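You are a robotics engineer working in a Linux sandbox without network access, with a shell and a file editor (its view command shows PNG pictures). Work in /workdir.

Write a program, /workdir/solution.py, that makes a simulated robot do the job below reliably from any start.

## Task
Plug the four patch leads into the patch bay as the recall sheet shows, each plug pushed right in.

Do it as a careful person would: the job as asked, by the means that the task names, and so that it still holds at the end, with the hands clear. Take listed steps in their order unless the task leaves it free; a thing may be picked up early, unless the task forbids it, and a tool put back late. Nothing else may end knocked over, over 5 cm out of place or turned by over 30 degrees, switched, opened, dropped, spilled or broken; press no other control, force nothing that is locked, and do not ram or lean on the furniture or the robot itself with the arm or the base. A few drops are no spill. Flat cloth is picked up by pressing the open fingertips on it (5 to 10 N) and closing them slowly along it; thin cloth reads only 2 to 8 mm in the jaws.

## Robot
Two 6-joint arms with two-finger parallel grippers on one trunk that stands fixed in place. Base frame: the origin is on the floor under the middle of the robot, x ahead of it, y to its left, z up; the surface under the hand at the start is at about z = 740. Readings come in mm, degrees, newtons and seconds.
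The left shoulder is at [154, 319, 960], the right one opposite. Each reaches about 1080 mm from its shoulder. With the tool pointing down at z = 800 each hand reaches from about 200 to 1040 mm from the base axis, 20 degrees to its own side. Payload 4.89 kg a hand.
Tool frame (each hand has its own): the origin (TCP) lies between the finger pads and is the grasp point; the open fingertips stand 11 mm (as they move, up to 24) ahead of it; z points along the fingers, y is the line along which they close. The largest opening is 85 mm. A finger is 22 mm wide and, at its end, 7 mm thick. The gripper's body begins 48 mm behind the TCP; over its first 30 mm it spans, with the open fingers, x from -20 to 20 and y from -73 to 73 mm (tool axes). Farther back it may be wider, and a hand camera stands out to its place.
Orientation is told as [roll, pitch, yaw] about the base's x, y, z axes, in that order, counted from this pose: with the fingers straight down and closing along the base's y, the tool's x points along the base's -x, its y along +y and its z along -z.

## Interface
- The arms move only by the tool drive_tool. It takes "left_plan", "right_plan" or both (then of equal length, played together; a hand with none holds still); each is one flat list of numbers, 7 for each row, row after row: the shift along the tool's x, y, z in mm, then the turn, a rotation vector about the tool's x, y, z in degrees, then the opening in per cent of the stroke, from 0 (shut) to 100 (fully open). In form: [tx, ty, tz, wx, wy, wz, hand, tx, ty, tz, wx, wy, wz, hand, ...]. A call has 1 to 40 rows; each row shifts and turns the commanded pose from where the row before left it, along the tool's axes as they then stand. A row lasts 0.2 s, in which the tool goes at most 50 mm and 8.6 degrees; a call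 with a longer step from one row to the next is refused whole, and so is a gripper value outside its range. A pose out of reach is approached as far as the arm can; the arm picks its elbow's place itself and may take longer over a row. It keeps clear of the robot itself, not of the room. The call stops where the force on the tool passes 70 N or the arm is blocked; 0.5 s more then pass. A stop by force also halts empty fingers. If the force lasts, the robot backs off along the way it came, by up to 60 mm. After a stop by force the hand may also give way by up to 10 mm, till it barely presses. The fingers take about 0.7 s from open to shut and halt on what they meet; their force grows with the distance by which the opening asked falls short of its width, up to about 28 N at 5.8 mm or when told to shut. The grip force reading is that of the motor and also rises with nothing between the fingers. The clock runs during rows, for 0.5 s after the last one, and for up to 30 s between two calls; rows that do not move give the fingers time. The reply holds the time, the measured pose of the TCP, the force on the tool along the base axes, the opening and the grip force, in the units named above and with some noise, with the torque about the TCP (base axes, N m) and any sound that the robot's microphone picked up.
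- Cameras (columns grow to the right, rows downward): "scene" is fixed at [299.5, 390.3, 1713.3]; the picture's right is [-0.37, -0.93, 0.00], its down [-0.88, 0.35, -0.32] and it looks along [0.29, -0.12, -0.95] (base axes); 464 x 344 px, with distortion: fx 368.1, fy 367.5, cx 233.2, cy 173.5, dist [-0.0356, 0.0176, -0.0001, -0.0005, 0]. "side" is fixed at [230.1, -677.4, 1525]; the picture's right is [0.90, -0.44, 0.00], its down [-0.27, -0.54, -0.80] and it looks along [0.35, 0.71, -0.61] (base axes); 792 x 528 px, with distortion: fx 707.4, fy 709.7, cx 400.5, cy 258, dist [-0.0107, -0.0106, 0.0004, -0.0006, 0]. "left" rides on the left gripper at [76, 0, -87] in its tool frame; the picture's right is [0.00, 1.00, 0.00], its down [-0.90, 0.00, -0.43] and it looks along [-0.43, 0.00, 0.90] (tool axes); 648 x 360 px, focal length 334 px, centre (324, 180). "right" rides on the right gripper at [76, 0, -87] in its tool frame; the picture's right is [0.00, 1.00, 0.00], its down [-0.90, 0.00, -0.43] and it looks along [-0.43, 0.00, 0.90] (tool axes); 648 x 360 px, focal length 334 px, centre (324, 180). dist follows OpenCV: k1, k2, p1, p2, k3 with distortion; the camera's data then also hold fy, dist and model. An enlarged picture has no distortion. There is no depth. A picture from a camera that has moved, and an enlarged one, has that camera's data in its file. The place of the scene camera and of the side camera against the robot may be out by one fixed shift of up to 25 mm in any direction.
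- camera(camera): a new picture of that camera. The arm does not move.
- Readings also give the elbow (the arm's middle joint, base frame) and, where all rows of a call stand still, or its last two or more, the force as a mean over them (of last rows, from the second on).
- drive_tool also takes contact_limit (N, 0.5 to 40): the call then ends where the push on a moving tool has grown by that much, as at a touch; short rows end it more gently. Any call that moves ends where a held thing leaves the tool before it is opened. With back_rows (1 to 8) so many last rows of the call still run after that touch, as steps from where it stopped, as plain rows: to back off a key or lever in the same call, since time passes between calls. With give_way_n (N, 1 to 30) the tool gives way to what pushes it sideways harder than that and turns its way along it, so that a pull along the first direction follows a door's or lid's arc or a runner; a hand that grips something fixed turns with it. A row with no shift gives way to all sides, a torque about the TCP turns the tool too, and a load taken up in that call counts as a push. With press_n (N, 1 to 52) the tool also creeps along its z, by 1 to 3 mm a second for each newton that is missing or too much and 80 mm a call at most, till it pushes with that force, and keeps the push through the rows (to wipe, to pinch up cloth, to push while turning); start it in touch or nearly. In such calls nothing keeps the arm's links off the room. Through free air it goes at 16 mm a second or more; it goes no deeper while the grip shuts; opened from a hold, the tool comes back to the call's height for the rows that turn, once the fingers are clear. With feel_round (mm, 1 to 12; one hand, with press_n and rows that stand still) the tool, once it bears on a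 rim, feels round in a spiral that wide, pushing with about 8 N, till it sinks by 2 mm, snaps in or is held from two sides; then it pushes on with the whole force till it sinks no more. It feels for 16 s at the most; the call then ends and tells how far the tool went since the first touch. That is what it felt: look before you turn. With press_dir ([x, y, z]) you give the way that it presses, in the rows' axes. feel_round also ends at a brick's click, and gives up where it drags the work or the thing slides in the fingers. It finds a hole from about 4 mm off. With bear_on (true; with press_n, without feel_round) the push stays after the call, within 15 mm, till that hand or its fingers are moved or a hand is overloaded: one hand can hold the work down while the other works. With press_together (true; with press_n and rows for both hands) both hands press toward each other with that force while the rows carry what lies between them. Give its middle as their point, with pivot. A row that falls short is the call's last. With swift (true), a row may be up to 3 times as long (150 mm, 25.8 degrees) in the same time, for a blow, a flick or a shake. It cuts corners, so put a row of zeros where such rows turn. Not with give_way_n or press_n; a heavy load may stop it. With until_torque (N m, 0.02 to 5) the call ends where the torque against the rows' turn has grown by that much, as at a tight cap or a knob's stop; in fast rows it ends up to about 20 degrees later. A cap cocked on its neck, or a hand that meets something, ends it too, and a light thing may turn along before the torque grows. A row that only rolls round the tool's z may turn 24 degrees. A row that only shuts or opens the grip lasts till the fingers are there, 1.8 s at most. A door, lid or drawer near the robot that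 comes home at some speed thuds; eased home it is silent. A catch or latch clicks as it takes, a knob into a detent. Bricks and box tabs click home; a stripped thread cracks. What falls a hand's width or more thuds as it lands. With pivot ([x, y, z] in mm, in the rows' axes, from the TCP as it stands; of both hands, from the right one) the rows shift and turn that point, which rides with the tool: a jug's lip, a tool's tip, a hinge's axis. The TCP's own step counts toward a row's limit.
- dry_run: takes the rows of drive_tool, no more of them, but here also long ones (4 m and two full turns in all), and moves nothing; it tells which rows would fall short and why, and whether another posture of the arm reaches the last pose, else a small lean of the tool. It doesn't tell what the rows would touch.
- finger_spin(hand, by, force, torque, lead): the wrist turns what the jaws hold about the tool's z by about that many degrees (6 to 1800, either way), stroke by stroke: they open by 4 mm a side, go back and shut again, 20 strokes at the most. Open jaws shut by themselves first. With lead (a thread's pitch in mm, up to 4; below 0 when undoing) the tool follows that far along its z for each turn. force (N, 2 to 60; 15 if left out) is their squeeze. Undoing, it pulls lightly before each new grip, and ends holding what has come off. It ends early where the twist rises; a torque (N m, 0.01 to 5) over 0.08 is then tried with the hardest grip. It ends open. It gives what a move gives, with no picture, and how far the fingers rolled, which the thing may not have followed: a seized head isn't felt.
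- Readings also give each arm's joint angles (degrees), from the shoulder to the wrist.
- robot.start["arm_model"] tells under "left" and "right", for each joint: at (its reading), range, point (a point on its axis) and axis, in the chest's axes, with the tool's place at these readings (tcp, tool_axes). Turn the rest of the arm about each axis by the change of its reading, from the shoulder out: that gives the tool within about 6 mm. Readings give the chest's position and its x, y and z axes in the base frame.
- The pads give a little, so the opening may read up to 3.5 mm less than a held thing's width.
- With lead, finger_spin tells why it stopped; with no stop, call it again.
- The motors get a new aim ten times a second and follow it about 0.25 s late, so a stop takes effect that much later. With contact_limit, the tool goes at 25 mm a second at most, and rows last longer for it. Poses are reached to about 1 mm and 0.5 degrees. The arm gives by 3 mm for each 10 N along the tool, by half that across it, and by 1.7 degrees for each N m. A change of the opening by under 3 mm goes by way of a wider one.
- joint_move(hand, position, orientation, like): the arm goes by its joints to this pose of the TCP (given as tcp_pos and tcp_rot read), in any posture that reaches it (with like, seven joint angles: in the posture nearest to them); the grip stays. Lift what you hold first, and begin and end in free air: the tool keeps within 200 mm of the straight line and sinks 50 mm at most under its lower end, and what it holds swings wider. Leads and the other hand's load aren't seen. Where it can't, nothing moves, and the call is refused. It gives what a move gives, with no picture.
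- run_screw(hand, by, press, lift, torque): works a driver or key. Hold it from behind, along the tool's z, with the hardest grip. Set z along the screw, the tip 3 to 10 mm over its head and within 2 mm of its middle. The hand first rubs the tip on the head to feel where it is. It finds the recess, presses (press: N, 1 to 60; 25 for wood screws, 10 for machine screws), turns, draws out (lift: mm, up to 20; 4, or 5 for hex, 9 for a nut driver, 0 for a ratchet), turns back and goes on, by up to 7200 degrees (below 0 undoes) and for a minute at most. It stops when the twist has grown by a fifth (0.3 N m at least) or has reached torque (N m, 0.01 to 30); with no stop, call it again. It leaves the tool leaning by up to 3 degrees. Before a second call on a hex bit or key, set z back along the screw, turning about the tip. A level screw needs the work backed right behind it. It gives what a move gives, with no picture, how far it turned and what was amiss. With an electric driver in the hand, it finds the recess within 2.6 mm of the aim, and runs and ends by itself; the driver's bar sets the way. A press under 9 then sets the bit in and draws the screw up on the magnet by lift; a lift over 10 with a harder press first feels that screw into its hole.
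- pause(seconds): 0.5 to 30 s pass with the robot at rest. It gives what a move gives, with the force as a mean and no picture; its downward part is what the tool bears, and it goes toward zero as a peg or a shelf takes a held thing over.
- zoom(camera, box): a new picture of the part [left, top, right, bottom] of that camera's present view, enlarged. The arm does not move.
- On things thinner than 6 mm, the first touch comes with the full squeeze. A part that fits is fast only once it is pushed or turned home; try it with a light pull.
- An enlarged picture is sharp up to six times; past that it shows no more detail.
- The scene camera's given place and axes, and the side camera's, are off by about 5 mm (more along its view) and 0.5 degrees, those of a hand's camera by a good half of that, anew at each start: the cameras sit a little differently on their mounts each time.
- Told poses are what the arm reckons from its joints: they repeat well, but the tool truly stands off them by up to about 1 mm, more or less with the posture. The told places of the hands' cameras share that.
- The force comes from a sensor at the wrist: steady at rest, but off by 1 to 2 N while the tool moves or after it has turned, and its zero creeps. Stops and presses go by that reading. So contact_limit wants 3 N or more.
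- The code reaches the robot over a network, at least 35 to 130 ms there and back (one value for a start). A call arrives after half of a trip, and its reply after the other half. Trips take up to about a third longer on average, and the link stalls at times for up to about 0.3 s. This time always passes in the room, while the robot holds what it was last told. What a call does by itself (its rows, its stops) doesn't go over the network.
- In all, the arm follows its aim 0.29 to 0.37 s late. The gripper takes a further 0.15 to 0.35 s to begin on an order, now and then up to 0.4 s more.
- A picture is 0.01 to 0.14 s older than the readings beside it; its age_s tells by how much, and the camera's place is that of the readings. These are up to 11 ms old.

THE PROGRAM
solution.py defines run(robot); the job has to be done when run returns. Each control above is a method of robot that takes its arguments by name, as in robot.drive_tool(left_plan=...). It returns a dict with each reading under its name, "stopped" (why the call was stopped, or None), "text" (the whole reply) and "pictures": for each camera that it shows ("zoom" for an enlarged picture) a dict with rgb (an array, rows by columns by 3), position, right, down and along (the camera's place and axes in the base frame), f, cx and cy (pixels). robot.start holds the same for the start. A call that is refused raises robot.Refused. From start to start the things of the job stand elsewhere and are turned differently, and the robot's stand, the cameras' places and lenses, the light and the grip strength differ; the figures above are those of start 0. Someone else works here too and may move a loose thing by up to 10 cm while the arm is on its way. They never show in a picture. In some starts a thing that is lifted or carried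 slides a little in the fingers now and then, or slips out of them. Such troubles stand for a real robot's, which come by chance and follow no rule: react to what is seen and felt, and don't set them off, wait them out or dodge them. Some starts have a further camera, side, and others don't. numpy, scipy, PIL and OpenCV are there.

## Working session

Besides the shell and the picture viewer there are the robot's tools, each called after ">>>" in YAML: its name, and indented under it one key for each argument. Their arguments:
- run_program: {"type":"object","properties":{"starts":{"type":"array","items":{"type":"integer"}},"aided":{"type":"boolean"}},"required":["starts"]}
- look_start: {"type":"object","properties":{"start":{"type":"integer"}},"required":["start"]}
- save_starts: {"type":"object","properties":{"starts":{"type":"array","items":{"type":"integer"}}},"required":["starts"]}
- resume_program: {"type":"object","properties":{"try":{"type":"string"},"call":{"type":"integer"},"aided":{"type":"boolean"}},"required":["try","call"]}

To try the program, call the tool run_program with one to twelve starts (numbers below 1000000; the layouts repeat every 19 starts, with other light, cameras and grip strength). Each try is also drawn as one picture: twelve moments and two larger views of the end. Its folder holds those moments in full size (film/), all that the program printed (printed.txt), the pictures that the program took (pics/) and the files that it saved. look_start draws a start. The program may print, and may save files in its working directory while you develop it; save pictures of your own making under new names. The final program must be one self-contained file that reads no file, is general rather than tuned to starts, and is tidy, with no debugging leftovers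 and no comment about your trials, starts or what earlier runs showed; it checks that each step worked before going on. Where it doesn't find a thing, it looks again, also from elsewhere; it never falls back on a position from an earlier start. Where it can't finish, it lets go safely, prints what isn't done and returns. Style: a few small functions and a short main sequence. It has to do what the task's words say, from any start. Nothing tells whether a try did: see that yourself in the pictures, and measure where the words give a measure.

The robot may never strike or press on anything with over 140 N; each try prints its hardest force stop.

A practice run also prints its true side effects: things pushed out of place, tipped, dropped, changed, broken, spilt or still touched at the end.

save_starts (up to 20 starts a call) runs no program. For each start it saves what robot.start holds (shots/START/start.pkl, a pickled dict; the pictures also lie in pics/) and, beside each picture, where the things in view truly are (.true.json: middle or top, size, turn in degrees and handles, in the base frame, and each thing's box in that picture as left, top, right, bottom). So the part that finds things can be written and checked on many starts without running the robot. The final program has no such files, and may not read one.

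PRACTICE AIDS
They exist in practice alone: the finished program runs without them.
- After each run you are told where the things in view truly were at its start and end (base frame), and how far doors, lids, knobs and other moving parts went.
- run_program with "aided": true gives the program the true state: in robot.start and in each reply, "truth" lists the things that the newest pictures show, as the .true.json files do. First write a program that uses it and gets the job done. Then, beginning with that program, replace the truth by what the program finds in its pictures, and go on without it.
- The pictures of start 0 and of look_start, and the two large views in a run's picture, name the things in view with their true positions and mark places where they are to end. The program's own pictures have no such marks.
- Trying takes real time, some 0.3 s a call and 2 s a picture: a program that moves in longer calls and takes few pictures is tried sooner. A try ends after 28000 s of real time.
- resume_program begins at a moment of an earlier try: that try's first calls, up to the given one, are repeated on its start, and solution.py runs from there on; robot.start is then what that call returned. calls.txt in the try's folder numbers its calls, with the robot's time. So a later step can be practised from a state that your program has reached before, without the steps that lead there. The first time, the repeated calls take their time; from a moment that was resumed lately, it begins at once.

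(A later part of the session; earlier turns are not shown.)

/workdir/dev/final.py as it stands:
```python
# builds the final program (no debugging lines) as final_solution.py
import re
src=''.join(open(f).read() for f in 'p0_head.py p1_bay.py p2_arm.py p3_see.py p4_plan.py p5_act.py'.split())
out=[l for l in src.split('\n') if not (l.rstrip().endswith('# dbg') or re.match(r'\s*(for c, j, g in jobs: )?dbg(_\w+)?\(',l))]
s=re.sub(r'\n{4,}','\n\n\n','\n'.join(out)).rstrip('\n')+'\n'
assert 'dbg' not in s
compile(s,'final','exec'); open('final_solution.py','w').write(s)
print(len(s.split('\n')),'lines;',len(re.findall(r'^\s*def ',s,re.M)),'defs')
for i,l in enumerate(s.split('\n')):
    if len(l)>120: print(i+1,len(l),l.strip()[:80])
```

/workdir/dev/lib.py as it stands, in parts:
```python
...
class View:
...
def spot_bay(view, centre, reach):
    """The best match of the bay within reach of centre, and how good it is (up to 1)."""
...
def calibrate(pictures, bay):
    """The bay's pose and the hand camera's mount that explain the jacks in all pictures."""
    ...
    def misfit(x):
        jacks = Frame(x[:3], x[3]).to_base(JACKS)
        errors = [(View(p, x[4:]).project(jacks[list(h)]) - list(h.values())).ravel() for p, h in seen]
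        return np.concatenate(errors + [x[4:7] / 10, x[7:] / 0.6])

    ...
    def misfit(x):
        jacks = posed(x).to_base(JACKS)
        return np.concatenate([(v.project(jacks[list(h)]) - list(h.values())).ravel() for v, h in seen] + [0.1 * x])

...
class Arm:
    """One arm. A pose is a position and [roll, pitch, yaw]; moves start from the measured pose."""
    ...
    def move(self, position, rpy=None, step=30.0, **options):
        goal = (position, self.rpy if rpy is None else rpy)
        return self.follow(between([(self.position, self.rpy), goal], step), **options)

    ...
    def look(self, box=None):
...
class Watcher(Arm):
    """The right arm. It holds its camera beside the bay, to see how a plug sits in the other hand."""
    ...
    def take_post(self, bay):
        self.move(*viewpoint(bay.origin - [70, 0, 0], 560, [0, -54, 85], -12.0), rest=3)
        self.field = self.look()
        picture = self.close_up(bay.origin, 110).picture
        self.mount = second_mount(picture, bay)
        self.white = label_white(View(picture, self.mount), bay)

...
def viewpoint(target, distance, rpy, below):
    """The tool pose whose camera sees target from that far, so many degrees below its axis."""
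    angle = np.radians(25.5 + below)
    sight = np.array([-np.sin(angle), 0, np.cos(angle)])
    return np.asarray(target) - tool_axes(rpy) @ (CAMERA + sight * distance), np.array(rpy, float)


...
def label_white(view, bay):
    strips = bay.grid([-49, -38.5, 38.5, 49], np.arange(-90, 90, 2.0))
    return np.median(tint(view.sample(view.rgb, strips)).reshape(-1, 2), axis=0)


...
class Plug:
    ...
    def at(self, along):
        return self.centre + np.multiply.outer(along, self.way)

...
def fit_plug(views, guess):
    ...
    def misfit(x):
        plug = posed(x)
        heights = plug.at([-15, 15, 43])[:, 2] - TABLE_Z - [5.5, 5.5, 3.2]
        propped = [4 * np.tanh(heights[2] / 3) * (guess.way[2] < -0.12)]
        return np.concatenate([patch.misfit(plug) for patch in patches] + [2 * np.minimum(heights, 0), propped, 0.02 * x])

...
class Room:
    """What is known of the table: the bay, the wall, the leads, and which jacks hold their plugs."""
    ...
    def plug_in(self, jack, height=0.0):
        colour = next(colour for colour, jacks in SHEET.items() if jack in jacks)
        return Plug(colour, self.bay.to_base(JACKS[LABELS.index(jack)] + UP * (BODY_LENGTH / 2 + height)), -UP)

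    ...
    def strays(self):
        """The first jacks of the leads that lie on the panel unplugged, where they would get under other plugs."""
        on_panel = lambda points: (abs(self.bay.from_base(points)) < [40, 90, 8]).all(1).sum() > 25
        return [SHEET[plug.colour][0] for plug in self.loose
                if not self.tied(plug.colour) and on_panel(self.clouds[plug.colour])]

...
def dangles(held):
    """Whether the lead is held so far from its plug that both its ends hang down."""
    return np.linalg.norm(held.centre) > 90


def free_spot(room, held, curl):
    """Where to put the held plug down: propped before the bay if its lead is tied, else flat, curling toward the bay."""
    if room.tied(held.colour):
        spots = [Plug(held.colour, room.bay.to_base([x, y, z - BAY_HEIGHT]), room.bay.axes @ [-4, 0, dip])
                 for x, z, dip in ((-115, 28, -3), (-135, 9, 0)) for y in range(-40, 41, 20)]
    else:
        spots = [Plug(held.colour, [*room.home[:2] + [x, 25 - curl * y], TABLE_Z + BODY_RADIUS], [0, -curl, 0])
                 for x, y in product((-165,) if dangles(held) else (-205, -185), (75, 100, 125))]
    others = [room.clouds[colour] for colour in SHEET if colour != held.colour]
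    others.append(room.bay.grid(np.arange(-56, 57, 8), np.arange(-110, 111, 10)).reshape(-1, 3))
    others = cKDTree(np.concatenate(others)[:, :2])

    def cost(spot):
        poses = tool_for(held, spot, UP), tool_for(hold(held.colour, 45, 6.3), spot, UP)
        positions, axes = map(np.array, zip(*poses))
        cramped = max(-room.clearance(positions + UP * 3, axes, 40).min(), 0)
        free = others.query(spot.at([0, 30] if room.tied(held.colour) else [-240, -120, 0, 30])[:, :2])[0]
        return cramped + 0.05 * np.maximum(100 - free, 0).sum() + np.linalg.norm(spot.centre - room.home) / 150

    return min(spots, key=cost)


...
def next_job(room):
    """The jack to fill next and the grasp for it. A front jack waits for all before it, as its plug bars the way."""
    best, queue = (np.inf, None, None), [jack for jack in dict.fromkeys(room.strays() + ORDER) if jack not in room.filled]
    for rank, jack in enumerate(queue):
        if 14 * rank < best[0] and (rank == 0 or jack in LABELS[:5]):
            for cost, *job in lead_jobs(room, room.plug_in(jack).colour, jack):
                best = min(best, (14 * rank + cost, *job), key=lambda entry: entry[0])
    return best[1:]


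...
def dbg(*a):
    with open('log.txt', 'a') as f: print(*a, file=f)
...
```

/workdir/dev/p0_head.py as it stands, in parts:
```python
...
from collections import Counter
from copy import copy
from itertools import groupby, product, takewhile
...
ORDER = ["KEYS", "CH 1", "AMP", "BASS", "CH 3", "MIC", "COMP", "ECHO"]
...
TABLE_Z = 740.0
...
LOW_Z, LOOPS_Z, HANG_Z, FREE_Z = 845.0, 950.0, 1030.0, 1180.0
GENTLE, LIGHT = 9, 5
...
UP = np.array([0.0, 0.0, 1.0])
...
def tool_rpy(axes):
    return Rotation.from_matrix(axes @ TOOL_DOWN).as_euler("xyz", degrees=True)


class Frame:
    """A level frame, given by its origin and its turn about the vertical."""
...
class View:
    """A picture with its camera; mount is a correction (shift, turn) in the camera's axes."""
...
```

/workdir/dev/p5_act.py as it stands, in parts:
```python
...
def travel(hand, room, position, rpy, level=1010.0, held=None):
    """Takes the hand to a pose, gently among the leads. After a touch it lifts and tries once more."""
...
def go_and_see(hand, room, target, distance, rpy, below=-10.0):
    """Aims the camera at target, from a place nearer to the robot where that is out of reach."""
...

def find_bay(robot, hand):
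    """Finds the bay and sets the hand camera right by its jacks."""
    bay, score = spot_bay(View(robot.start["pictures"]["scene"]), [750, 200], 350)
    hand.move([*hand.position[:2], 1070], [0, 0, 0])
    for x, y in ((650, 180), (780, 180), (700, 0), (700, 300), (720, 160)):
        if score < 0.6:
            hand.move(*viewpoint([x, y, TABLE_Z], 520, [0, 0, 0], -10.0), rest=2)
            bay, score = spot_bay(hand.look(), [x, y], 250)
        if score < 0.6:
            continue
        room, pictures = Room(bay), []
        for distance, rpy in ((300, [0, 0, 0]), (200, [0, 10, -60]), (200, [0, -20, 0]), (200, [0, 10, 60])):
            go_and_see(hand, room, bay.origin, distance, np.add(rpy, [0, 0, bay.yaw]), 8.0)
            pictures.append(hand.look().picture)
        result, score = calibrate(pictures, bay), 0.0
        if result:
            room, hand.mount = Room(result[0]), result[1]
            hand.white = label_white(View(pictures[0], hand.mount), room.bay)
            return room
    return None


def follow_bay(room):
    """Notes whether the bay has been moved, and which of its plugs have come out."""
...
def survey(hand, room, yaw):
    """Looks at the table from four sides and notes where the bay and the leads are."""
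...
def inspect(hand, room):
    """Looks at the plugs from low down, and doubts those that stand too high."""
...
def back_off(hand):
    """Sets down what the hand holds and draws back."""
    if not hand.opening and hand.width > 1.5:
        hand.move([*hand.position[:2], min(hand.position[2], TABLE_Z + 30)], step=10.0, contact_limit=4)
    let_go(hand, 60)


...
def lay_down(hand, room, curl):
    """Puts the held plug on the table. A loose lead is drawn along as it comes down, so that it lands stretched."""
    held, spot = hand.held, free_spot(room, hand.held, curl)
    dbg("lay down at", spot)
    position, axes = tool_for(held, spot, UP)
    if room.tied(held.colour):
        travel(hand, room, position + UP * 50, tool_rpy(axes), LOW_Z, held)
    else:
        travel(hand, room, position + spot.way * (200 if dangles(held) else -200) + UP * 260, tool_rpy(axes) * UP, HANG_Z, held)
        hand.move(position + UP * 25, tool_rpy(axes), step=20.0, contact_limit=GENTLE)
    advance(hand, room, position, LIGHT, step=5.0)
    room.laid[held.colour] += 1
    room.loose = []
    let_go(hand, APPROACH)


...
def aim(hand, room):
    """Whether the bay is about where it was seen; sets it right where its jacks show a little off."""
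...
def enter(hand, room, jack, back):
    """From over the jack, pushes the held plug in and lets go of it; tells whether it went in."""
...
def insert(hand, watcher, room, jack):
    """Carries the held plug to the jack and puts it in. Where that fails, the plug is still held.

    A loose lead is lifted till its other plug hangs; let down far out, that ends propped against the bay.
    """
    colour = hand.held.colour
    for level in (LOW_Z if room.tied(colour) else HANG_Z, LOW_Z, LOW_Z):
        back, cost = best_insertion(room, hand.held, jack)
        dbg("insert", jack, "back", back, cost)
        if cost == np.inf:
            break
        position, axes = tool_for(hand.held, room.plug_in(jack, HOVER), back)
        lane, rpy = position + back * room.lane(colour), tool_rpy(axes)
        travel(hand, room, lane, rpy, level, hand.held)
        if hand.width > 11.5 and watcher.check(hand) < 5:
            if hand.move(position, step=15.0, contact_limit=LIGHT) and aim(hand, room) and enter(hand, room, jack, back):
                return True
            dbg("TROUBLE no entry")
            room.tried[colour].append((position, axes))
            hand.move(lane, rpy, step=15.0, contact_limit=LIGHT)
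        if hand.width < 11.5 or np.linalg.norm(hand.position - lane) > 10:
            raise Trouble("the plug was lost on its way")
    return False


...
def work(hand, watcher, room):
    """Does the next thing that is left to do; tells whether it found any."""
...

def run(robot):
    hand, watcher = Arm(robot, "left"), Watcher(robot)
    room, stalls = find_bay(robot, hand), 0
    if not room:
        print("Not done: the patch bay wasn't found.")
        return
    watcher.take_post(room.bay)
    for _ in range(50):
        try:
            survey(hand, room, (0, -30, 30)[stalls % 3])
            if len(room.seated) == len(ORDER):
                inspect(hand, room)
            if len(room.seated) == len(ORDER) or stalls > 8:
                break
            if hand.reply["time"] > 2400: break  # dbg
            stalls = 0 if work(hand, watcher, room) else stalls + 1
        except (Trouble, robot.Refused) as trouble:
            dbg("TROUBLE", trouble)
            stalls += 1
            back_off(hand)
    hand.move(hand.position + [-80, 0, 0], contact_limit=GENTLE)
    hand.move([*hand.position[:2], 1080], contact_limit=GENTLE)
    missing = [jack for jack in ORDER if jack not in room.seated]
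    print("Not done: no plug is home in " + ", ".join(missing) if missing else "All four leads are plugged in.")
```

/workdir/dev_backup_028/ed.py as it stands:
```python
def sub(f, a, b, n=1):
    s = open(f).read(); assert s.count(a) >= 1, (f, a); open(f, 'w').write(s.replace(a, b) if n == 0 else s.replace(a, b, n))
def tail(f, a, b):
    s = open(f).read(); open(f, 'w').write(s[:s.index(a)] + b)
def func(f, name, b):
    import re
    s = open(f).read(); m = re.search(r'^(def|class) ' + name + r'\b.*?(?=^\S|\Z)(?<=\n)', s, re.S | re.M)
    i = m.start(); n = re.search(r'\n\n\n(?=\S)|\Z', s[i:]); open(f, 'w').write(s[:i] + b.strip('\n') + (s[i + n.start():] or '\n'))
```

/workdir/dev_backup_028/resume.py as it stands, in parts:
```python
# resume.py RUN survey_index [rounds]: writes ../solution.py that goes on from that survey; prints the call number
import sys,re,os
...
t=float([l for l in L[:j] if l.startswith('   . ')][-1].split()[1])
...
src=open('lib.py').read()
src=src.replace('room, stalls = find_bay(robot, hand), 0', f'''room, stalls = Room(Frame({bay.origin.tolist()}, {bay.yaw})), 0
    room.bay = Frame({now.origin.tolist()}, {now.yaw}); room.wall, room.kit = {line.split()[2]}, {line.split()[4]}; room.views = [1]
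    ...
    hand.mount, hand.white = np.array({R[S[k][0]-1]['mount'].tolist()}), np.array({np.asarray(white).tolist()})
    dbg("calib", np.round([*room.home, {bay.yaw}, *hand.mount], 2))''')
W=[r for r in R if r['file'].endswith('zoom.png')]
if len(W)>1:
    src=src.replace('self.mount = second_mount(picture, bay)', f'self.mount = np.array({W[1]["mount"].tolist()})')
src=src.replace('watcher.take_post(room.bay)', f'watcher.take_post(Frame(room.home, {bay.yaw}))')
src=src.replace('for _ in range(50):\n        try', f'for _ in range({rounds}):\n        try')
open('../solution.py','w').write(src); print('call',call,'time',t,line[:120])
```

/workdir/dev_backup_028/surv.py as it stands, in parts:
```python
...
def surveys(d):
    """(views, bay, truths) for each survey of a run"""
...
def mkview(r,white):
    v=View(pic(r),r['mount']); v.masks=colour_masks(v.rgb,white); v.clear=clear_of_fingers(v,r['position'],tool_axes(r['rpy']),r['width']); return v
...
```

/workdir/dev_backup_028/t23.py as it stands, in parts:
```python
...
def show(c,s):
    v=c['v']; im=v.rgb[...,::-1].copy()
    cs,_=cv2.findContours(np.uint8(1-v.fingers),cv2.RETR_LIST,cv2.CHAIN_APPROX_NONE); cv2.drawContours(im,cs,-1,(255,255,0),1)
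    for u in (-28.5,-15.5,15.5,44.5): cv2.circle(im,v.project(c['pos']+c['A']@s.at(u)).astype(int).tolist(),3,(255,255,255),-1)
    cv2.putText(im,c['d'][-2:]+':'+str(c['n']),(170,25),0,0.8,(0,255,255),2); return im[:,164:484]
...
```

```bash
cd /workdir/dev; cat > e42.py <<'EOF'
from ed import *
sub('p3_see.py','''        return np.concatenate([patch.misfit(plug) for patch in patches] + [2 * np.minimum(heights, 0), propped, 0.02 * x])''',
'''        outlines = [patch.misfit(plug) for patch in patches]
        return np.concatenate([*outlines, 2 * np.minimum(heights, 0), propped, 0.02 * x])''')
sub('p4_plan.py','''Where to put the held plug down: propped before the bay if its lead is tied, else flat, curling toward the bay.''',
'''Where to put the held plug: propped before the bay if its lead is tied, else flat, curling toward the bay.''')
sub('p4_plan.py','''    best, queue = (np.inf, None, None), [jack for jack in dict.fromkeys(room.strays() + ORDER) if jack not in room.filled]
''','''    queue = [jack for jack in dict.fromkeys(room.strays() + ORDER) if jack not in room.filled]
    best = (np.inf, None, None)
''')
sub('p5_act.py','''        travel(hand, room, position + spot.way * (200 if dangles(held) else -200) + UP * 260, tool_rpy(axes) * UP, HANG_Z, held)
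''','''        above = position + spot.way * (200 if dangles(held) else -200) + UP * 260
        travel(hand, room, above, tool_rpy(axes) * UP, HANG_Z, held)
''')
sub('p5_act.py','''            if hand.move(position, step=15.0, contact_limit=LIGHT) and aim(hand, room) and enter(hand, room, jack, back):
''','''            arrived = hand.move(position, step=15.0, contact_limit=LIGHT) and aim(hand, room)
            if arrived and enter(hand, room, jack, back):
''')
func('p5_act.py','find_bay','''
def measure_bay(hand, bay):
    """Looks at the bay from close by and sets the hand camera right by its jacks; None if they don't show."""
    pictures = []
    for distance, rpy in ((300, [0, 0, 0]), (200, [0, 10, -60]), (200, [0, -20, 0]), (200, [0, 10, 60])):
        with suppress(Trouble):
            go_and_see(hand, Room(bay), bay.origin, distance, np.add(rpy, [0, 0, bay.yaw]), 8.0)
            pictures.append(hand.look().picture)
    result = calibrate(pictures, bay)
    if not result:
        return None
    bay, hand.mount = result
    hand.white = label_white(View(pictures[0], hand.mount), bay)
    return bay


def find_bay(robot, hand):
    """Seeks the bay in the scene picture, then with the hand camera from several places; None if it isn't found."""
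    bay, score = spot_bay(View(robot.start["pictures"]["scene"]), [750, 200], 350)
    hand.move([*hand.position[:2], 1070], [0, 0, 0])
    for x, y in ((650, 180), (780, 180), (700, 0), (700, 300), (720, 160)):
        if score < 0.6:
            hand.move(*viewpoint([x, y, TABLE_Z], 520, [0, 0, 0], -10.0), rest=2)
            bay, score = spot_bay(hand.look(), [x, y], 250)
        if score >= 0.6 and (bay := measure_bay(hand, bay)):
            return bay
        score = 0.0
    return None
''')
tail('p5_act.py','def run(robot):','''def plug_all(hand, watcher, room):
    """Looks and works by turns, till all plugs are home or nothing helps any more."""
    stalls = 0
    for _ in range(50):
        try:
            survey(hand, room, (0, -30, 30)[stalls % 3])
            if len(room.seated) == len(ORDER):
                inspect(hand, room)
            if len(room.seated) == len(ORDER) or stalls > 8:
                return
            if hand.reply["time"] > 2400: return  # dbg
            stalls = 0 if work(hand, watcher, room) else stalls + 1
        except (Trouble, hand.robot.Refused):
            dbg("TROUBLE", __import__("sys").exc_info()[1])
            stalls += 1
            back_off(hand)


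def run(robot):
    hand, watcher = Arm(robot, "left"), Watcher(robot)
    bay = find_bay(robot, hand)
    if not bay:
        print("Not done: the patch bay wasn't found.")
        return
    room = Room(bay)
    watcher.take_post(bay)
    plug_all(hand, watcher, room)
    hand.move(hand.position + [-80, 0, 0], contact_limit=GENTLE)
    hand.move([*hand.position[:2], 1080], contact_limit=GENTLE)
    missing = [jack for jack in ORDER if jack not in room.seated]
    print("Not done: no plug is home in " + ", ".join(missing) if missing else "All four leads are plugged in.")
''')
sub('p0_head.py','from copy import copy','from contextlib import suppress\nfrom copy import copy')
sub('resume.py',"""src=src.replace('room, stalls = find_bay(robot, hand), 0', f'''room, stalls = Room(Frame({bay.origin.tolist()}, {bay.yaw})), 0""",
"""src=src.replace('bay = find_bay(robot, hand)', f'bay = Frame({bay.origin.tolist()}, {bay.yaw})')
src=src.replace('    room = Room(bay)\\n    watcher', f'''    room = Room(bay)""")
sub('resume.py',"""*hand.mount], 2))''')""","""*hand.mount], 2))
    watcher''')""")
sub('resume.py',"""src=src.replace('watcher.take_post(room.bay)', f'watcher.take_post(Frame(room.home, {bay.yaw}))')\n""","")
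EOF
python e42.py; sh build.sh; python final.py; python resume.py 028_start63 3 3; tail -n 75 ../solution.py | head -24; sh build.sh; cat > t39.py <<'EOF'
# follow_bay offline over all surveys of a run
from surv import *
import lib,sys
d=sys.argv[1]
R,bay,white,S=surveys('../runs/'+d); L=[l for l in open('../runs/'+d+'/log.txt') if l.startswith('SURVEY')]
room=Room(bay); msgs=[]
lib.dbg=lambda *a: msgs.append(a)
for k,ns in enumerate(S):
    room.views=[mkview(R[n-1],white) for n in ns]
    T=[t for n in ns for t in R[n-1]['truth'] if t['name'].endswith('plug')]
    room.filled={j for j in ORDER if "'"+j+"'" in L[k] or (k and "'"+j+"'" in L[k-1] )}; room.seated=set(room.filled); msgs.clear(); before=set(room.filled)
    follow_bay(room)
    there={j for j in ORDER if any(t['name'].startswith(room.plug_in(j).colour) and np.linalg.norm(room.plug_in(j).at(9.5)-t['centre'])<8 for t in T)}
    for m in msgs:
        if m[0]!='bay': print(d,k,*m, 'truly there' if m[0]=='TROUBLE out' and m[1] in there else '')
    if room.filled-there: print(d,k,'kept though not there',room.filled-there,[m[-1] for m in msgs if m[0]=='bay'])
EOF
for d in 028_start63 028_start64 028_start90 028_start43 026_start45 026_start71; do python t39.py $d > /tmp/t39_$d.txt 2>&1 & done; wait; cat /tmp/t39_*.txt | cut -c1-220
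```

```text
1226 lines; 114 defs
call 103 time 269.5 SURVEY wall 679 kit 73 ['AMP', 'CH 1', 'KEYS'] [] r98 r98 y94 y93 g100 missing 0
            stalls += 1
            back_off(hand)


def run(robot):
    hand, watcher = Arm(robot, "left"), Watcher(robot)
    bay = Frame([757.8, 253.4, 789.5], -16.5)
    if not bay:
        print("Not done: the patch bay wasn't found.")
        return
    room = Room(bay)
    room.bay = Frame([757.8, 253.4, 789.5], -16.5); room.wall, room.kit = 679, 73; room.views = [1]
    room.seated = set(['AMP', 'CH 1', 'KEYS']); room.filled = room.seated | set([])
    hand.mount, hand.white = np.array([-0.7366421971934868, -1.3463335661082105, 0.08218454113762663, -0.49496531608620475, -0.4727314252077396, 0.08312320780016537]), np.array([0.043853759765625, 0.10294818878173828])
    dbg("calib", np.round([*room.home, -16.5, *hand.mount], 2))
    watcher.take_post(bay)
    plug_all(hand, watcher, room)
    hand.move(hand.position + [-80, 0, 0], contact_limit=GENTLE)
    hand.move([*hand.position[:2], 1080], contact_limit=GENTLE)
    missing = [jack for jack in ORDER if jack not in room.seated]
    print("Not done: no plug is home in " + ", ".join(missing) if missing else "All four leads are plugged in.")


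import pickle
026_start45 14 TROUBLE out BASS 
026_start71 3 TROUBLE out KEYS 
028_start43 8 BAY MOVED [742.4 168.9 790.5] -2.8 -> [738.8 166.  790. ] 0.7447243550694501 
028_start63 16 TROUBLE out CH 3 
028_start63 20 TROUBLE out CH 3 
028_start64 11 kept though not there {'BASS', 'AMP', 'CH 3', 'COMP', 'CH 1', 'MIC'} [{}]
028_start64 12 BAY MOVED [906.3 215.2 789.2] -0.3 -> [907. 204. 790.] -4.717995840115378 
028_start64 13 BAY MOVED [907. 204. 790.] -4.717995840115378 -> [868.5 235.1 790. ] -20.073946647602508 
028_start64 13 TROUBLE out BASS 
028_start64 13 TROUBLE out CH 3 
028_start64 13 TROUBLE out CH 1 
028_start64 14 TROUBLE out BASS 
028_start64 14 TROUBLE out CH 3 
028_start90 7 TROUBLE out KEYS 
028_start90 14 TROUBLE out KEYS 
```

>>> run_program:
  starts: [44,82,83,102,109,62,92,60,61,65,67,72]
  aided: true

```text
start 44: the program ran to its end; ended at 1034 s after 349 calls; force stops 0; side effects: none; picture: runs/029_start44/film.png
truly, at the start (base frame, mm): red patch lead middle [704.0, 468.0, 745.0]; red plug middle [608.0, 401.0, 747.0], turned 114.0 degrees; red plug middle [594.0, 444.0, 747.0], turned 118.0 degrees; yellow patch lead middle [688.0, 524.0, 745.0]; yellow plug middle [579.0, 507.0, 747.0], turned -73.0 degrees; yellow plug middle [572.0, 544.0, 747.0], turned -92.0 degrees; blue patch lead middle [637.0, 286.0, 744.0]; blue plug middle [644.0, 172.0, 747.0], turned -153.0 degrees; blue plug middle [597.0, 179.0, 747.0], turned -42.0 degrees; green patch lead middle [565.0, 262.0, 744.0]; green plug middle [550.0, 148.0, 747.0], turned -67.0 degrees; green plug middle [505.0, 164.0, 747.0], turned -75.0 degrees; slider cap middle [590.0, 0.0, 747.0], turned -90.0 degrees; thumb nut middle [590.0, -55.0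, 747.0], turned 90.0 degrees; thumb nut middle [525.0, 0.0, 747.0], turned 90.0 degrees; knob middle [525.0, -55.0, 748.0], turned -90.0 degrees
truly, at the end (base frame, mm): red patch lead middle [800.0, 328.0, 891.0]; red plug middle [748.0, 295.0, 796.0], turned 74.0 degrees; red plug middle [800.0, 318.0, 796.0], turned 77.0 degrees; yellow patch lead middle [763.0, 249.0, 832.0]; yellow plug middle [716.0, 188.0, 796.0], turned 90.0 degrees; yellow plug middle [790.0, 282.0, 796.0], turned -43.0 degrees; blue patch lead middle [777.0, 219.0, 892.0]; blue plug middle [737.0, 259.0, 796.0], turned 0.0 degrees; blue plug middle [779.0, 247.0, 796.0], turned -30.0 degrees; green patch lead middle [758.0, 249.0, 836.0]; green plug middle [758.0, 176.0, 796.0], turned -18.0 degrees; green plug middle [758.0, 330.0, 796.0], turned -80.0 degrees; envelope module middle [720.0, -85.0, 763.0], turned -90.0 degrees; knob middle [590.0, -110.0, 748.0], turned -90.0 degrees; synth case middle [720.0, -265.0, 770.0], turned -90.0 degrees; thumb nut middle [590.0, -55.0, 747.0], turned 90.0 degrees
All four leads are plugged in.

start 82: the program ran to its end; ended at 1336 s after 456 calls; force stops 0; side effects: none; picture: runs/029_start82/film.png
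truly, at the start (base frame, mm): red patch lead middle [704.0, 468.0, 745.0]; red plug middle [608.0, 401.0, 747.0], turned 114.0 degrees; red plug middle [594.0, 444.0, 747.0], turned 118.0 degrees; yellow patch lead middle [688.0, 524.0, 745.0]; yellow plug middle [579.0, 507.0, 747.0], turned -73.0 degrees; yellow plug middle [572.0, 544.0, 747.0], turned -92.0 degrees; blue patch lead middle [637.0, 286.0, 744.0]; blue plug middle [644.0, 172.0, 747.0], turned -153.0 degrees; blue plug middle [597.0, 179.0, 747.0], turned -42.0 degrees; green patch lead middle [565.0, 262.0, 744.0]; green plug middle [550.0, 148.0, 747.0], turned -67.0 degrees; green plug middle [505.0, 164.0, 747.0], turned -75.0 degrees; thumb nut middle [525.0, 0.0, 747.0], turned 90.0 degrees; slider cap middle [590.0, 0.0, 747.0], turned -90.0 degrees; knob middle [525.0, -55.0, 748.0], turned -90.0 degrees; thumb nut middle [590.0, -55.0, 747.0], turned 90.0 degrees
truly, at the end (base frame, mm): red patch lead middle [790.0, 357.0, 849.0]; red plug middle [749.0, 294.0, 796.0], turned 121.0 degrees; red plug middle [802.0, 316.0, 796.0], turned -139.0 degrees; yellow patch lead middle [764.0, 248.0, 832.0]; yellow plug middle [716.0, 188.0, 796.0], turned 88.0 degrees; yellow plug middle [791.0, 281.0, 796.0], turned -44.0 degrees; blue patch lead middle [779.0, 221.0, 894.0]; blue plug middle [738.0, 258.0, 796.0], turned -15.0 degrees; blue plug middle [780.0, 246.0, 796.0], turned -27.0 degrees; green patch lead middle [760.0, 249.0, 832.0]; green plug middle [758.0, 175.0, 796.0], turned -15.0 degrees; green plug middle [760.0, 329.0, 796.0], turned -79.0 degrees; envelope module middle [720.0, -85.0, 763.0], turned -90.0 degrees; synth case middle [720.0, -265.0, 770.0], turned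 -90.0 degrees; oscillator module middle [720.0, 0.0, 763.0], turned -90.0 degrees; thumb nut middle [525.0, 0.0, 747.0], turned 90.0 degrees
All four leads are plugged in.

start 83: the program ran to its end; ended at 951 s after 328 calls; force stops 0; side effects: none; picture: runs/029_start83/film.png
truly, at the start (base frame, mm): red patch lead middle [794.0, 392.0, 745.0]; red plug middle [694.0, 335.0, 747.0], turned -35.0 degrees; red plug middle [678.0, 381.0, 747.0], turned -76.0 degrees; yellow patch lead middle [973.0, 524.0, 744.0]; yellow plug middle [877.0, 460.0, 747.0], turned -104.0 degrees; yellow plug middle [860.0, 504.0, 747.0], turned 130.0 degrees; blue patch lead middle [753.0, 335.0, 748.0]; blue plug middle [787.0, 229.0, 747.0], turned 24.0 degrees; blue plug middle [748.0, 228.0, 749.0], turned 9.0 degrees; green patch lead middle [658.0, 169.0, 744.0]; green plug middle [701.0, 61.0, 747.0], turned -38.0 degrees; green plug middle [653.0, 54.0, 747.0], turned -38.0 degrees; thumb nut middle [675.0, -50.0, 747.0], turned 90.0 degrees; knob middle [675.0, -105.0, 748.0], turned -90.0 degrees; thumb nut middle [675.0, -160.0, 747.0], turned 90.0 degrees; slider cap middle [740.0, -50.0, 747.0], turned -90.0 degrees
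truly, at the end (base frame, mm): red patch lead middle [955.0, 268.0, 846.0]; red plug middle [929.0, 289.0, 796.0], turned -10.0 degrees; red plug middle [885.0, 252.0, 796.0], turned 68.0 degrees; yellow patch lead middle [931.0, 195.0, 850.0]; yellow plug middle [884.0, 141.0, 796.0], turned -66.0 degrees; yellow plug middle [929.0, 252.0, 796.0], turned -33.0 degrees; blue patch lead middle [941.0, 200.0, 825.0]; blue plug middle [885.0, 216.0, 796.0], turned -93.0 degrees; blue plug middle [929.0, 215.0, 796.0], turned -165.0 degrees; green patch lead middle [907.0, 210.0, 833.0]; green plug middle [928.0, 141.0, 796.0], turned -2.0 degrees; green plug middle [885.0, 289.0, 796.0], turned -16.0 degrees; envelope module middle [870.0, -135.0, 763.0], turned -90.0 degrees; knob middle [740.0, -160.0, 748.0], turned -90.0 degrees; thumb nut middle [740.0, -105.0, 747.0], turned 90.0 degrees; synth case middle [870.0, -315.0, 770.0], turned -90.0 degrees
All four leads are plugged in.

start 102: the program ran to its end; ended at 910 s after 320 calls; force stops 0; side effects: none; picture: runs/029_start102/film.png
truly, at the start (base frame, mm): red patch lead middle [794.0, 392.0, 745.0]; red plug middle [694.0, 335.0, 747.0], turned -35.0 degrees; red plug middle [678.0, 381.0, 747.0], turned -76.0 degrees; yellow patch lead middle [973.0, 524.0, 744.0]; yellow plug middle [877.0, 460.0, 747.0], turned -104.0 degrees; yellow plug middle [860.0, 504.0, 747.0], turned 130.0 degrees; blue patch lead middle [753.0, 335.0, 748.0]; blue plug middle [787.0, 229.0, 747.0], turned 24.0 degrees; blue plug middle [748.0, 228.0, 749.0], turned 9.0 degrees; green patch lead middle [658.0, 169.0, 744.0]; green plug middle [701.0, 61.0, 747.0], turned -38.0 degrees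; green plug middle [653.0, 54.0, 747.0], turned -38.0 degrees; thumb nut middle [675.0, -50.0, 747.0], turned 90.0 degrees; knob middle [675.0, -105.0, 748.0], turned -90.0 degrees; thumb nut middle [675.0, -160.0, 747.0], turned 90.0 degrees; slider cap middle [740.0, -50.0, 747.0], turned -90.0 degrees
truly, at the end (base frame, mm): red patch lead middle [957.0, 266.0, 850.0]; red plug middle [885.0, 253.0, 796.0], turned 90.0 degrees; red plug middle [929.0, 289.0, 796.0], turned 7.0 degrees; yellow patch lead middle [914.0, 203.0, 838.0]; yellow plug middle [884.0, 141.0, 796.0], turned 11.0 degrees; yellow plug middle [929.0, 252.0, 796.0], turned -37.0 degrees; blue patch lead middle [930.0, 230.0, 899.0]; blue plug middle [885.0, 216.0, 796.0], turned 129.0 degrees; blue plug middle [928.0, 215.0, 796.0], turned -164.0 degrees; green patch lead middle [910.0, 212.0, 839.0]; green plug middle [928.0, 141.0, 796.0], turned 4.0 degrees; green plug middle [885.0, 290.0, 796.0], turned -64.0 degrees; envelope module middle [870.0, -135.0, 763.0], turned -90.0 degrees; knob middle [740.0, -160.0, 748.0], turned -90.0 degrees; thumb nut middle [740.0, -105.0, 747.0], turned 90.0 degrees; synth case middle [870.0, -315.0, 770.0], turned -90.0 degrees
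All four leads are plugged in.

start 109: the program ran to its end; ended at 2143 s after 731 calls; force stops 0; side effects: none; picture: runs/029_start109/film.png
truly, at the start (base frame, mm): red patch lead middle [793.0, 302.0, 744.0]; red plug middle [681.0, 276.0, 747.0], turned -114.0 degrees; red plug middle [680.0, 323.0, 747.0], turned -129.0 degrees; yellow patch lead middle [740.0, 487.0, 744.0]; yellow plug middle [661.0, 402.0, 747.0], turned -82.0 degrees; yellow plug middle [633.0, 442.0, 747.0], turned 140.0 degrees; blue patch lead middle [692.0, 223.0, 754.0]; blue plug middle [679.0, 165.0, 747.0], turned 149.0 degrees; blue plug middle [641.0, 194.0, 747.0], turned -83.0 degrees; green patch lead middle [638.0, 116.0, 744.0]; green plug middle [670.0, 5.0, 747.0], turned -25.0 degrees; green plug middle [625.0, 22.0, 747.0], turned 170.0 degrees; thumb nut middle [575.0, -100.0, 747.0], turned 90.0 degrees; knob middle [575.0, -155.0, 748.0], turned -90.0 degrees; slider cap middle [640.0, -100.0, 747.0], turned -90.0 degrees; thumb nut middle [640.0, -155.0, 747.0], turned 90.0 degrees
truly, at the end (base frame, mm): red patch lead middle [839.0, 184.0, 862.0]; red plug middle [770.0, 163.0, 796.0], turned 28.0 degrees; red plug middle [806.0, 208.0, 796.0], turned 3.0 degrees; yellow patch lead middle [803.0, 126.0, 830.0]; yellow plug middle [794.0, 54.0, 796.0], turned 76.0 degrees; yellow plug middle [814.0, 172.0, 796.0], turned -26.0 degrees; blue patch lead middle [785.0, 130.0, 842.0]; blue plug middle [821.0, 136.0, 796.0], turned 71.0 degrees; blue plug middle [778.0, 127.0, 796.0], turned -160.0 degrees; green patch lead middle [788.0, 129.0, 851.0]; green plug middle [763.0, 199.0, 796.0], turned -94.0 degrees; green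 plug middle [837.0, 64.0, 796.0], turned 14.0 degrees; synth case middle [770.0, -365.0, 770.0], turned -90.0 degrees; envelope module middle [770.0, -185.0, 763.0], turned -90.0 degrees; power board middle [635.0, -365.0, 747.0], turned -88.0 degrees; oscillator module middle [770.0, -100.0, 763.0], turned -90.0 degrees
All four leads are plugged in.

start 62: the program ran to its end; ended at 2430 s after 743 calls; force stops 0; side effects: pb case tipped; pb case was pushed out of place; picture: runs/029_start62/film.png
truly, at the start (base frame, mm): red patch lead middle [664.0, 267.0, 745.0]; red plug middle [551.0, 294.0, 747.0], turned -29.0 degrees; red plug middle [571.0, 332.0, 747.0], turned -1.0 degrees; yellow patch lead middle [813.0, 480.0, 744.0]; yellow plug middle [722.0, 408.0, 747.0], turned -91.0 degrees; yellow plug middle [701.0, 451.0, 747.0], turned 131.0 degrees; blue patch lead middle [625.0, 310.0, 744.0]; blue plug middle [637.0, 196.0, 747.0], turned 136.0 degrees; blue plug middle [588.0, 200.0, 748.0], turned -135.0 degrees; green patch lead middle [506.0, 124.0, 744.0]; green plug middle [570.0, 29.0, 747.0], turned -25.0 degrees; green plug middle [526.0, 11.0, 747.0], turned -26.0 degrees; thumb nut middle [525.0, -100.0, 747.0], turned 90.0 degrees; slider cap middle [590.0, -100.0, 747.0], turned -90.0 degrees; thumb nut middle [590.0, -155.0, 747.0], turned 90.0 degrees; knob middle [525.0, -155.0, 748.0], turned -90.0 degrees
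truly, at the end (base frame, mm): red patch lead middle [624.0, 220.0, 757.0]; red plug middle [561.0, 114.0, 747.0], turned 21.0 degrees; red plug middle [706.0, 332.0, 747.0], turned -161.0 degrees; yellow patch lead middle [941.0, 172.0, 819.0]; yellow plug middle [846.0, 101.0, 818.0], turned -89.0 degrees; yellow plug middle [838.0, 212.0, 774.0], turned -86.0 degrees; blue patch lead middle [939.0, 164.0, 814.0]; blue plug middle [841.0, 175.0, 818.0], turned 96.0 degrees; blue plug middle [841.0, 175.0, 774.0], turned 11.0 degrees; green patch lead middle [886.0, 159.0, 766.0]; green plug middle [846.0, 101.0, 774.0], turned 88.0 degrees; green plug middle [897.0, 73.0, 836.0], turned -98.0 degrees; knob middle [590.0, -210.0, 748.0], turned -90.0 degrees; envelope module middle [720.0, -185.0, 763.0], turned -90.0 degrees; thumb nut middle [590.0, -155.0, 747.0], turned 90.0 degrees; thumb nut middle [525.0, -210.0, 747.0], turned 90.0 degrees
Not done: no plug is home in MIC, COMP, ECHO

start 92: the program ran to its end; ended at 1092 s after 404 calls; force stops 0; side effects: none; picture: runs/029_start92/film.png
truly, at the start (base frame, mm): red patch lead middle [682.0, 385.0, 744.0]; red plug middle [566.0, 391.0, 747.0], turned 175.0 degrees; red plug middle [579.0, 437.0, 747.0], turned -154.0 degrees; yellow patch lead middle [728.0, 537.0, 744.0]; yellow plug middle [623.0, 488.0, 747.0], turned -104.0 degrees; yellow plug middle [612.0, 534.0, 747.0], turned 118.0 degrees; blue patch lead middle [600.0, 346.0, 743.0]; blue plug middle [641.0, 316.0, 751.0], turned -55.0 degrees; blue plug middle [618.0, 297.0, 747.0], turned 37.0 degrees; green patch lead middle [495.0, 345.0, 744.0]; green plug middle [549.0, 243.0, 747.0], turned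 -44.0 degrees; green plug middle [503.0, 230.0, 747.0], turned -31.0 degrees; thumb nut middle [525.0, 0.0, 747.0], turned 90.0 degrees; slider cap middle [590.0, 0.0, 747.0], turned -90.0 degrees; thumb nut middle [590.0, -55.0, 747.0], turned 90.0 degrees; knob middle [525.0, -55.0, 748.0], turned -90.0 degrees
truly, at the end (base frame, mm): red patch lead middle [776.0, 259.0, 849.0]; red plug middle [745.0, 277.0, 796.0], turned 97.0 degrees; red plug middle [788.0, 315.0, 796.0], turned 1.0 degrees; yellow patch lead middle [793.0, 233.0, 845.0]; yellow plug middle [749.0, 166.0, 796.0], turned 119.0 degrees; yellow plug middle [789.0, 278.0, 796.0], turned -31.0 degrees; blue patch lead middle [773.0, 250.0, 837.0]; blue plug middle [747.0, 240.0, 796.0], turned 148.0 degrees; blue plug middle [791.0, 241.0, 796.0], turned 99.0 degrees; green patch lead middle [786.0, 238.0, 836.0]; green plug middle [793.0, 167.0, 796.0], turned 8.0 degrees; green plug middle [744.0, 314.0, 796.0], turned -59.0 degrees; envelope module middle [720.0, -85.0, 763.0], turned -90.0 degrees; synth case middle [720.0, -265.0, 770.0], turned -90.0 degrees; knob middle [590.0, -110.0, 748.0], turned -90.0 degrees; thumb nut middle [590.0, -55.0, 747.0], turned 90.0 degrees
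All four leads are plugged in.

start 60: the program ran to its end; ended at 699 s after 267 calls; force stops 0; side effects: none; picture: runs/029_start60/film.png
truly, at the start (base frame, mm): red patch lead middle [841.0, 304.0, 744.0]; red plug middle [726.0, 308.0, 747.0], turned -130.0 degrees; red plug middle [737.0, 355.0, 747.0], turned -144.0 degrees; yellow patch lead middle [786.0, 416.0, 744.0]; yellow plug middle [671.0, 404.0, 747.0], turned -124.0 degrees; yellow plug middle [676.0, 452.0, 747.0], turned 99.0 degrees; blue patch lead middle [656.0, 216.0, 744.0]; blue plug middle [683.0, 104.0, 747.0], turned -139.0 degrees; blue plug middle [635.0, 103.0, 748.0], turned -116.0 degrees; green patch lead middle [615.0, 103.0, 744.0]; green plug middle [661.0, -5.0, 747.0], turned -39.0 degrees; green plug middle [614.0, 0.0, 747.0], turned -137.0 degrees; thumb nut middle [575.0, -100.0, 747.0], turned 90.0 degrees; knob middle [575.0, -155.0, 748.0], turned -90.0 degrees; slider cap middle [640.0, -100.0, 747.0], turned -90.0 degrees; thumb nut middle [640.0, -155.0, 747.0], turned 90.0 degrees
truly, at the end (base frame, mm): red patch lead middle [808.0, 158.0, 847.0]; red plug middle [779.0, 167.0, 796.0], turned 84.0 degrees; red plug middle [824.0, 202.0, 796.0], turned -5.0 degrees; yellow patch lead middle [810.0, 126.0, 843.0]; yellow plug middle [773.0, 56.0, 796.0], turned -44.0 degrees; yellow plug middle [823.0, 165.0, 796.0], turned -27.0 degrees; blue patch lead middle [848.0, 146.0, 873.0]; blue plug middle [821.0, 128.0, 796.0], turned 0.0 degrees; blue plug middle [777.0, 130.0, 796.0], turned -28.0 degrees; green patch lead middle [806.0, 145.0, 855.0]; green plug middle [817.0, 54.0, 796.0], turned 2.0 degrees; green plug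 middle [780.0, 204.0, 796.0], turned -98.0 degrees; synth case middle [770.0, -365.0, 770.0], turned -90.0 degrees; knob middle [640.0, -210.0, 748.0], turned -90.0 degrees; envelope module middle [770.0, -185.0, 763.0], turned -90.0 degrees; power board middle [635.0, -365.0, 747.0], turned -88.0 degrees
All four leads are plugged in.

start 61: the program ran to its end; ended at 906 s after 323 calls; force stops 0; side effects: none; picture: runs/029_start61/film.png
truly, at the start (base frame, mm): red patch lead middle [784.0, 304.0, 744.0]; red plug middle [668.0, 301.0, 747.0], turned -127.0 degrees; red plug middle [677.0, 348.0, 747.0], turned -140.0 degrees; yellow patch lead middle [857.0, 428.0, 744.0]; yellow plug middle [743.0, 441.0, 747.0], turned -136.0 degrees; yellow plug middle [758.0, 487.0, 747.0], turned 86.0 degrees; blue patch lead middle [716.0, 130.0, 744.0]; blue plug middle [717.0, 15.0, 747.0], turned -157.0 degrees; blue plug middle [670.0, 25.0, 747.0], turned -46.0 degrees; green patch lead middle [609.0, 140.0, 744.0]; green plug middle [598.0, 25.0, 747.0], turned -65.0 degrees; green plug middle [553.0, 39.0, 747.0], turned -65.0 degrees; thumb nut middle [575.0, -100.0, 747.0], turned 90.0 degrees; knob middle [575.0, -155.0, 748.0], turned -90.0 degrees; slider cap middle [640.0, -100.0, 747.0], turned -90.0 degrees; thumb nut middle [640.0, -155.0, 747.0], turned 90.0 degrees
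truly, at the end (base frame, mm): red patch lead middle [875.0, 194.0, 843.0]; red plug middle [802.0, 191.0, 796.0], turned 98.0 degrees; red plug middle [851.0, 221.0, 796.0], turned -10.0 degrees; yellow patch lead middle [825.0, 147.0, 833.0]; yellow plug middle [787.0, 81.0, 796.0], turned 107.0 degrees; yellow plug middle [846.0, 185.0, 796.0], turned -32.0 degrees; blue patch lead middle [842.0, 133.0, 899.0]; blue plug middle [797.0, 154.0, 796.0], turned 3.0 degrees; blue plug middle [841.0, 148.0, 796.0], turned -6.0 degrees; green patch lead middle [820.0, 147.0, 835.0]; green plug middle [831.0, 75.0, 796.0], turned -7.0 degrees; green plug middle [807.0, 227.0, 796.0], turned -64.0 degrees; envelope module middle [770.0, -185.0, 763.0], turned -90.0 degrees; knob middle [640.0, -210.0, 748.0], turned -90.0 degrees; synth case middle [770.0, -365.0, 770.0], turned -90.0 degrees; thumb nut middle [640.0, -155.0, 747.0], turned 90.0 degrees
All four leads are plugged in.

start 65: the program ran to its end; ended at 1037 s after 358 calls; force stops 0; side effects: none; picture: runs/029_start65/film.png
truly, at the start (base frame, mm): red patch lead middle [850.0, 426.0, 744.0]; red plug middle [754.0, 362.0, 747.0], turned -78.0 degrees; red plug middle [736.0, 407.0, 747.0], turned -112.0 degrees; yellow patch lead middle [924.0, 513.0, 744.0]; yellow plug middle [809.0, 519.0, 747.0], turned -140.0 degrees; yellow plug middle [821.0, 566.0, 747.0], turned 92.0 degrees; blue patch lead middle [767.0, 293.0, 744.0]; blue plug middle [781.0, 178.0, 747.0], turned -156.0 degrees; blue plug middle [733.0, 183.0, 747.0], turned 7.0 degrees; green patch lead middle [728.0, 149.0, 744.0]; green plug middle [735.0, 34.0, 747.0], turned -73.0 degrees; green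 plug middle [687.0, 41.0, 747.0], turned -52.0 degrees; thumb nut middle [675.0, -50.0, 747.0], turned 90.0 degrees; knob middle [675.0, -105.0, 748.0], turned -90.0 degrees; thumb nut middle [675.0, -160.0, 747.0], turned 90.0 degrees; slider cap middle [740.0, -50.0, 747.0], turned -90.0 degrees
truly, at the end (base frame, mm): red patch lead middle [928.0, 246.0, 851.0]; red plug middle [892.0, 243.0, 796.0], turned 69.0 degrees; red plug middle [934.0, 282.0, 796.0], turned 5.0 degrees; yellow patch lead middle [921.0, 207.0, 836.0]; yellow plug middle [898.0, 132.0, 796.0], turned 111.0 degrees; yellow plug middle [936.0, 245.0, 796.0], turned -28.0 degrees; blue patch lead middle [947.0, 189.0, 894.0]; blue plug middle [895.0, 206.0, 796.0], turned 27.0 degrees; blue plug middle [938.0, 208.0, 796.0], turned -1.0 degrees; green patch lead middle [883.0, 205.0, 821.0]; green plug middle [942.0, 134.0, 796.0], turned 11.0 degrees; green plug middle [890.0, 280.0, 796.0], turned 67.0 degrees; envelope module middle [870.0, -135.0, 763.0], turned -90.0 degrees; knob middle [740.0, -160.0, 748.0], turned -90.0 degrees; synth case middle [870.0, -315.0, 770.0], turned -90.0 degrees; thumb nut middle [740.0, -105.0, 747.0], turned 90.0 degrees
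All four leads are plugged in.

start 67: the program ran to its end; ended at 1096 s after 394 calls; force stops 0; side effects: none; picture: runs/029_start67/film.png
truly, at the start (base frame, mm): red patch lead middle [688.0, 331.0, 744.0]; red plug middle [581.0, 288.0, 747.0], turned -106.0 degrees; red plug middle [572.0, 335.0, 747.0], turned -121.0 degrees; yellow patch lead middle [855.0, 516.0, 744.0]; yellow plug middle [778.0, 431.0, 747.0], turned -81.0 degrees; yellow plug middle [750.0, 469.0, 747.0], turned 141.0 degrees; blue patch lead middle [715.0, 127.0, 744.0]; blue plug middle [699.0, 13.0, 747.0], turned 165.0 degrees; blue plug middle [654.0, 29.0, 747.0], turned 169.0 degrees; green patch lead middle [550.0, 130.0, 744.0]; green plug middle [596.0, 24.0, 747.0], turned -36.0 degrees; green plug middle [549.0, 15.0, 747.0], turned -36.0 degrees; thumb nut middle [575.0, -100.0, 747.0], turned 90.0 degrees; slider cap middle [640.0, -100.0, 747.0], turned -90.0 degrees; knob middle [575.0, -155.0, 748.0], turned -90.0 degrees; thumb nut middle [640.0, -155.0, 747.0], turned 90.0 degrees
truly, at the end (base frame, mm): red patch lead middle [840.0, 166.0, 878.0]; red plug middle [772.0, 162.0, 796.0], turned 60.0 degrees; red plug middle [815.0, 201.0, 796.0], turned 1.0 degrees; yellow patch lead middle [820.0, 128.0, 839.0]; yellow plug middle [776.0, 51.0, 796.0], turned 153.0 degrees; yellow plug middle [816.0, 164.0, 796.0], turned -23.0 degrees; blue patch lead middle [756.0, 98.0, 861.0]; blue plug middle [774.0, 125.0, 796.0], turned -176.0 degrees; blue plug middle [818.0, 127.0, 796.0], turned -148.0 degrees; green patch lead middle [810.0, 130.0, 851.0]; green plug middle [820.0, 53.0, 796.0], turned 27.0 degrees; green plug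 middle [771.0, 199.0, 796.0], turned -21.0 degrees; synth case middle [770.0, -365.0, 770.0], turned -90.0 degrees; envelope module middle [770.0, -185.0, 763.0], turned -90.0 degrees; thumb nut middle [575.0, -210.0, 747.0], turned 90.0 degrees; knob middle [575.0, -155.0, 748.0], turned -90.0 degrees
All four leads are plugged in.

start 72: the program ran to its end; ended at 860 s after 300 calls; force stops 0; side effects: none; picture: runs/029_start72/film.png
truly, at the start (base frame, mm): red patch lead middle [679.0, 309.0, 744.0]; red plug middle [563.0, 289.0, 747.0], turned -104.0 degrees; red plug middle [570.0, 336.0, 747.0], turned -127.0 degrees; yellow patch lead middle [724.0, 519.0, 744.0]; yellow plug middle [621.0, 467.0, 747.0], turned -103.0 degrees; yellow plug middle [608.0, 513.0, 747.0], turned 119.0 degrees; blue patch lead middle [592.0, 107.0, 744.0]; blue plug middle [644.0, 4.0, 747.0], turned -115.0 degrees; blue plug middle [597.0, -8.0, 747.0], turned -33.0 degrees; green patch lead middle [429.0, 136.0, 744.0]; green plug middle [488.0, 37.0, 747.0], turned -19.0 degrees; green plug middle [442.0, 22.0, 747.0], turned -3.0 degrees; slider cap middle [540.0, -100.0, 747.0], turned -90.0 degrees; thumb nut middle [475.0, -100.0, 747.0], turned 90.0 degrees; oscillator module middle [670.0, -100.0, 763.0], turned -90.0 degrees; thumb nut middle [540.0, -155.0, 747.0], turned 90.0 degrees
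truly, at the end (base frame, mm): red patch lead middle [727.0, 226.0, 836.0]; red plug middle [685.0, 210.0, 796.0], turned 17.0 degrees; red plug middle [725.0, 251.0, 796.0], turned 14.0 degrees; yellow patch lead middle [716.0, 163.0, 844.0]; yellow plug middle [697.0, 99.0, 796.0], turned 50.0 degrees; yellow plug middle [729.0, 215.0, 796.0], turned -34.0 degrees; blue patch lead middle [747.0, 160.0, 892.0]; blue plug middle [690.0, 173.0, 796.0], turned 32.0 degrees; blue plug middle [733.0, 178.0, 796.0], turned 8.0 degrees; green patch lead middle [714.0, 172.0, 842.0]; green plug middle [741.0, 104.0, 796.0], turned 5.0 degrees; green plug middle [681.0, 247.0, 796.0], turned -49.0 degrees; envelope module middle [670.0, -185.0, 763.0], turned -90.0 degrees; knob middle [540.0, -210.0, 748.0], turned -90.0 degrees; thumb nut middle [540.0, -155.0, 747.0], turned 90.0 degrees; synth case middle [670.0, -365.0, 770.0], turned -90.0 degrees
All four leads are plugged in.
```

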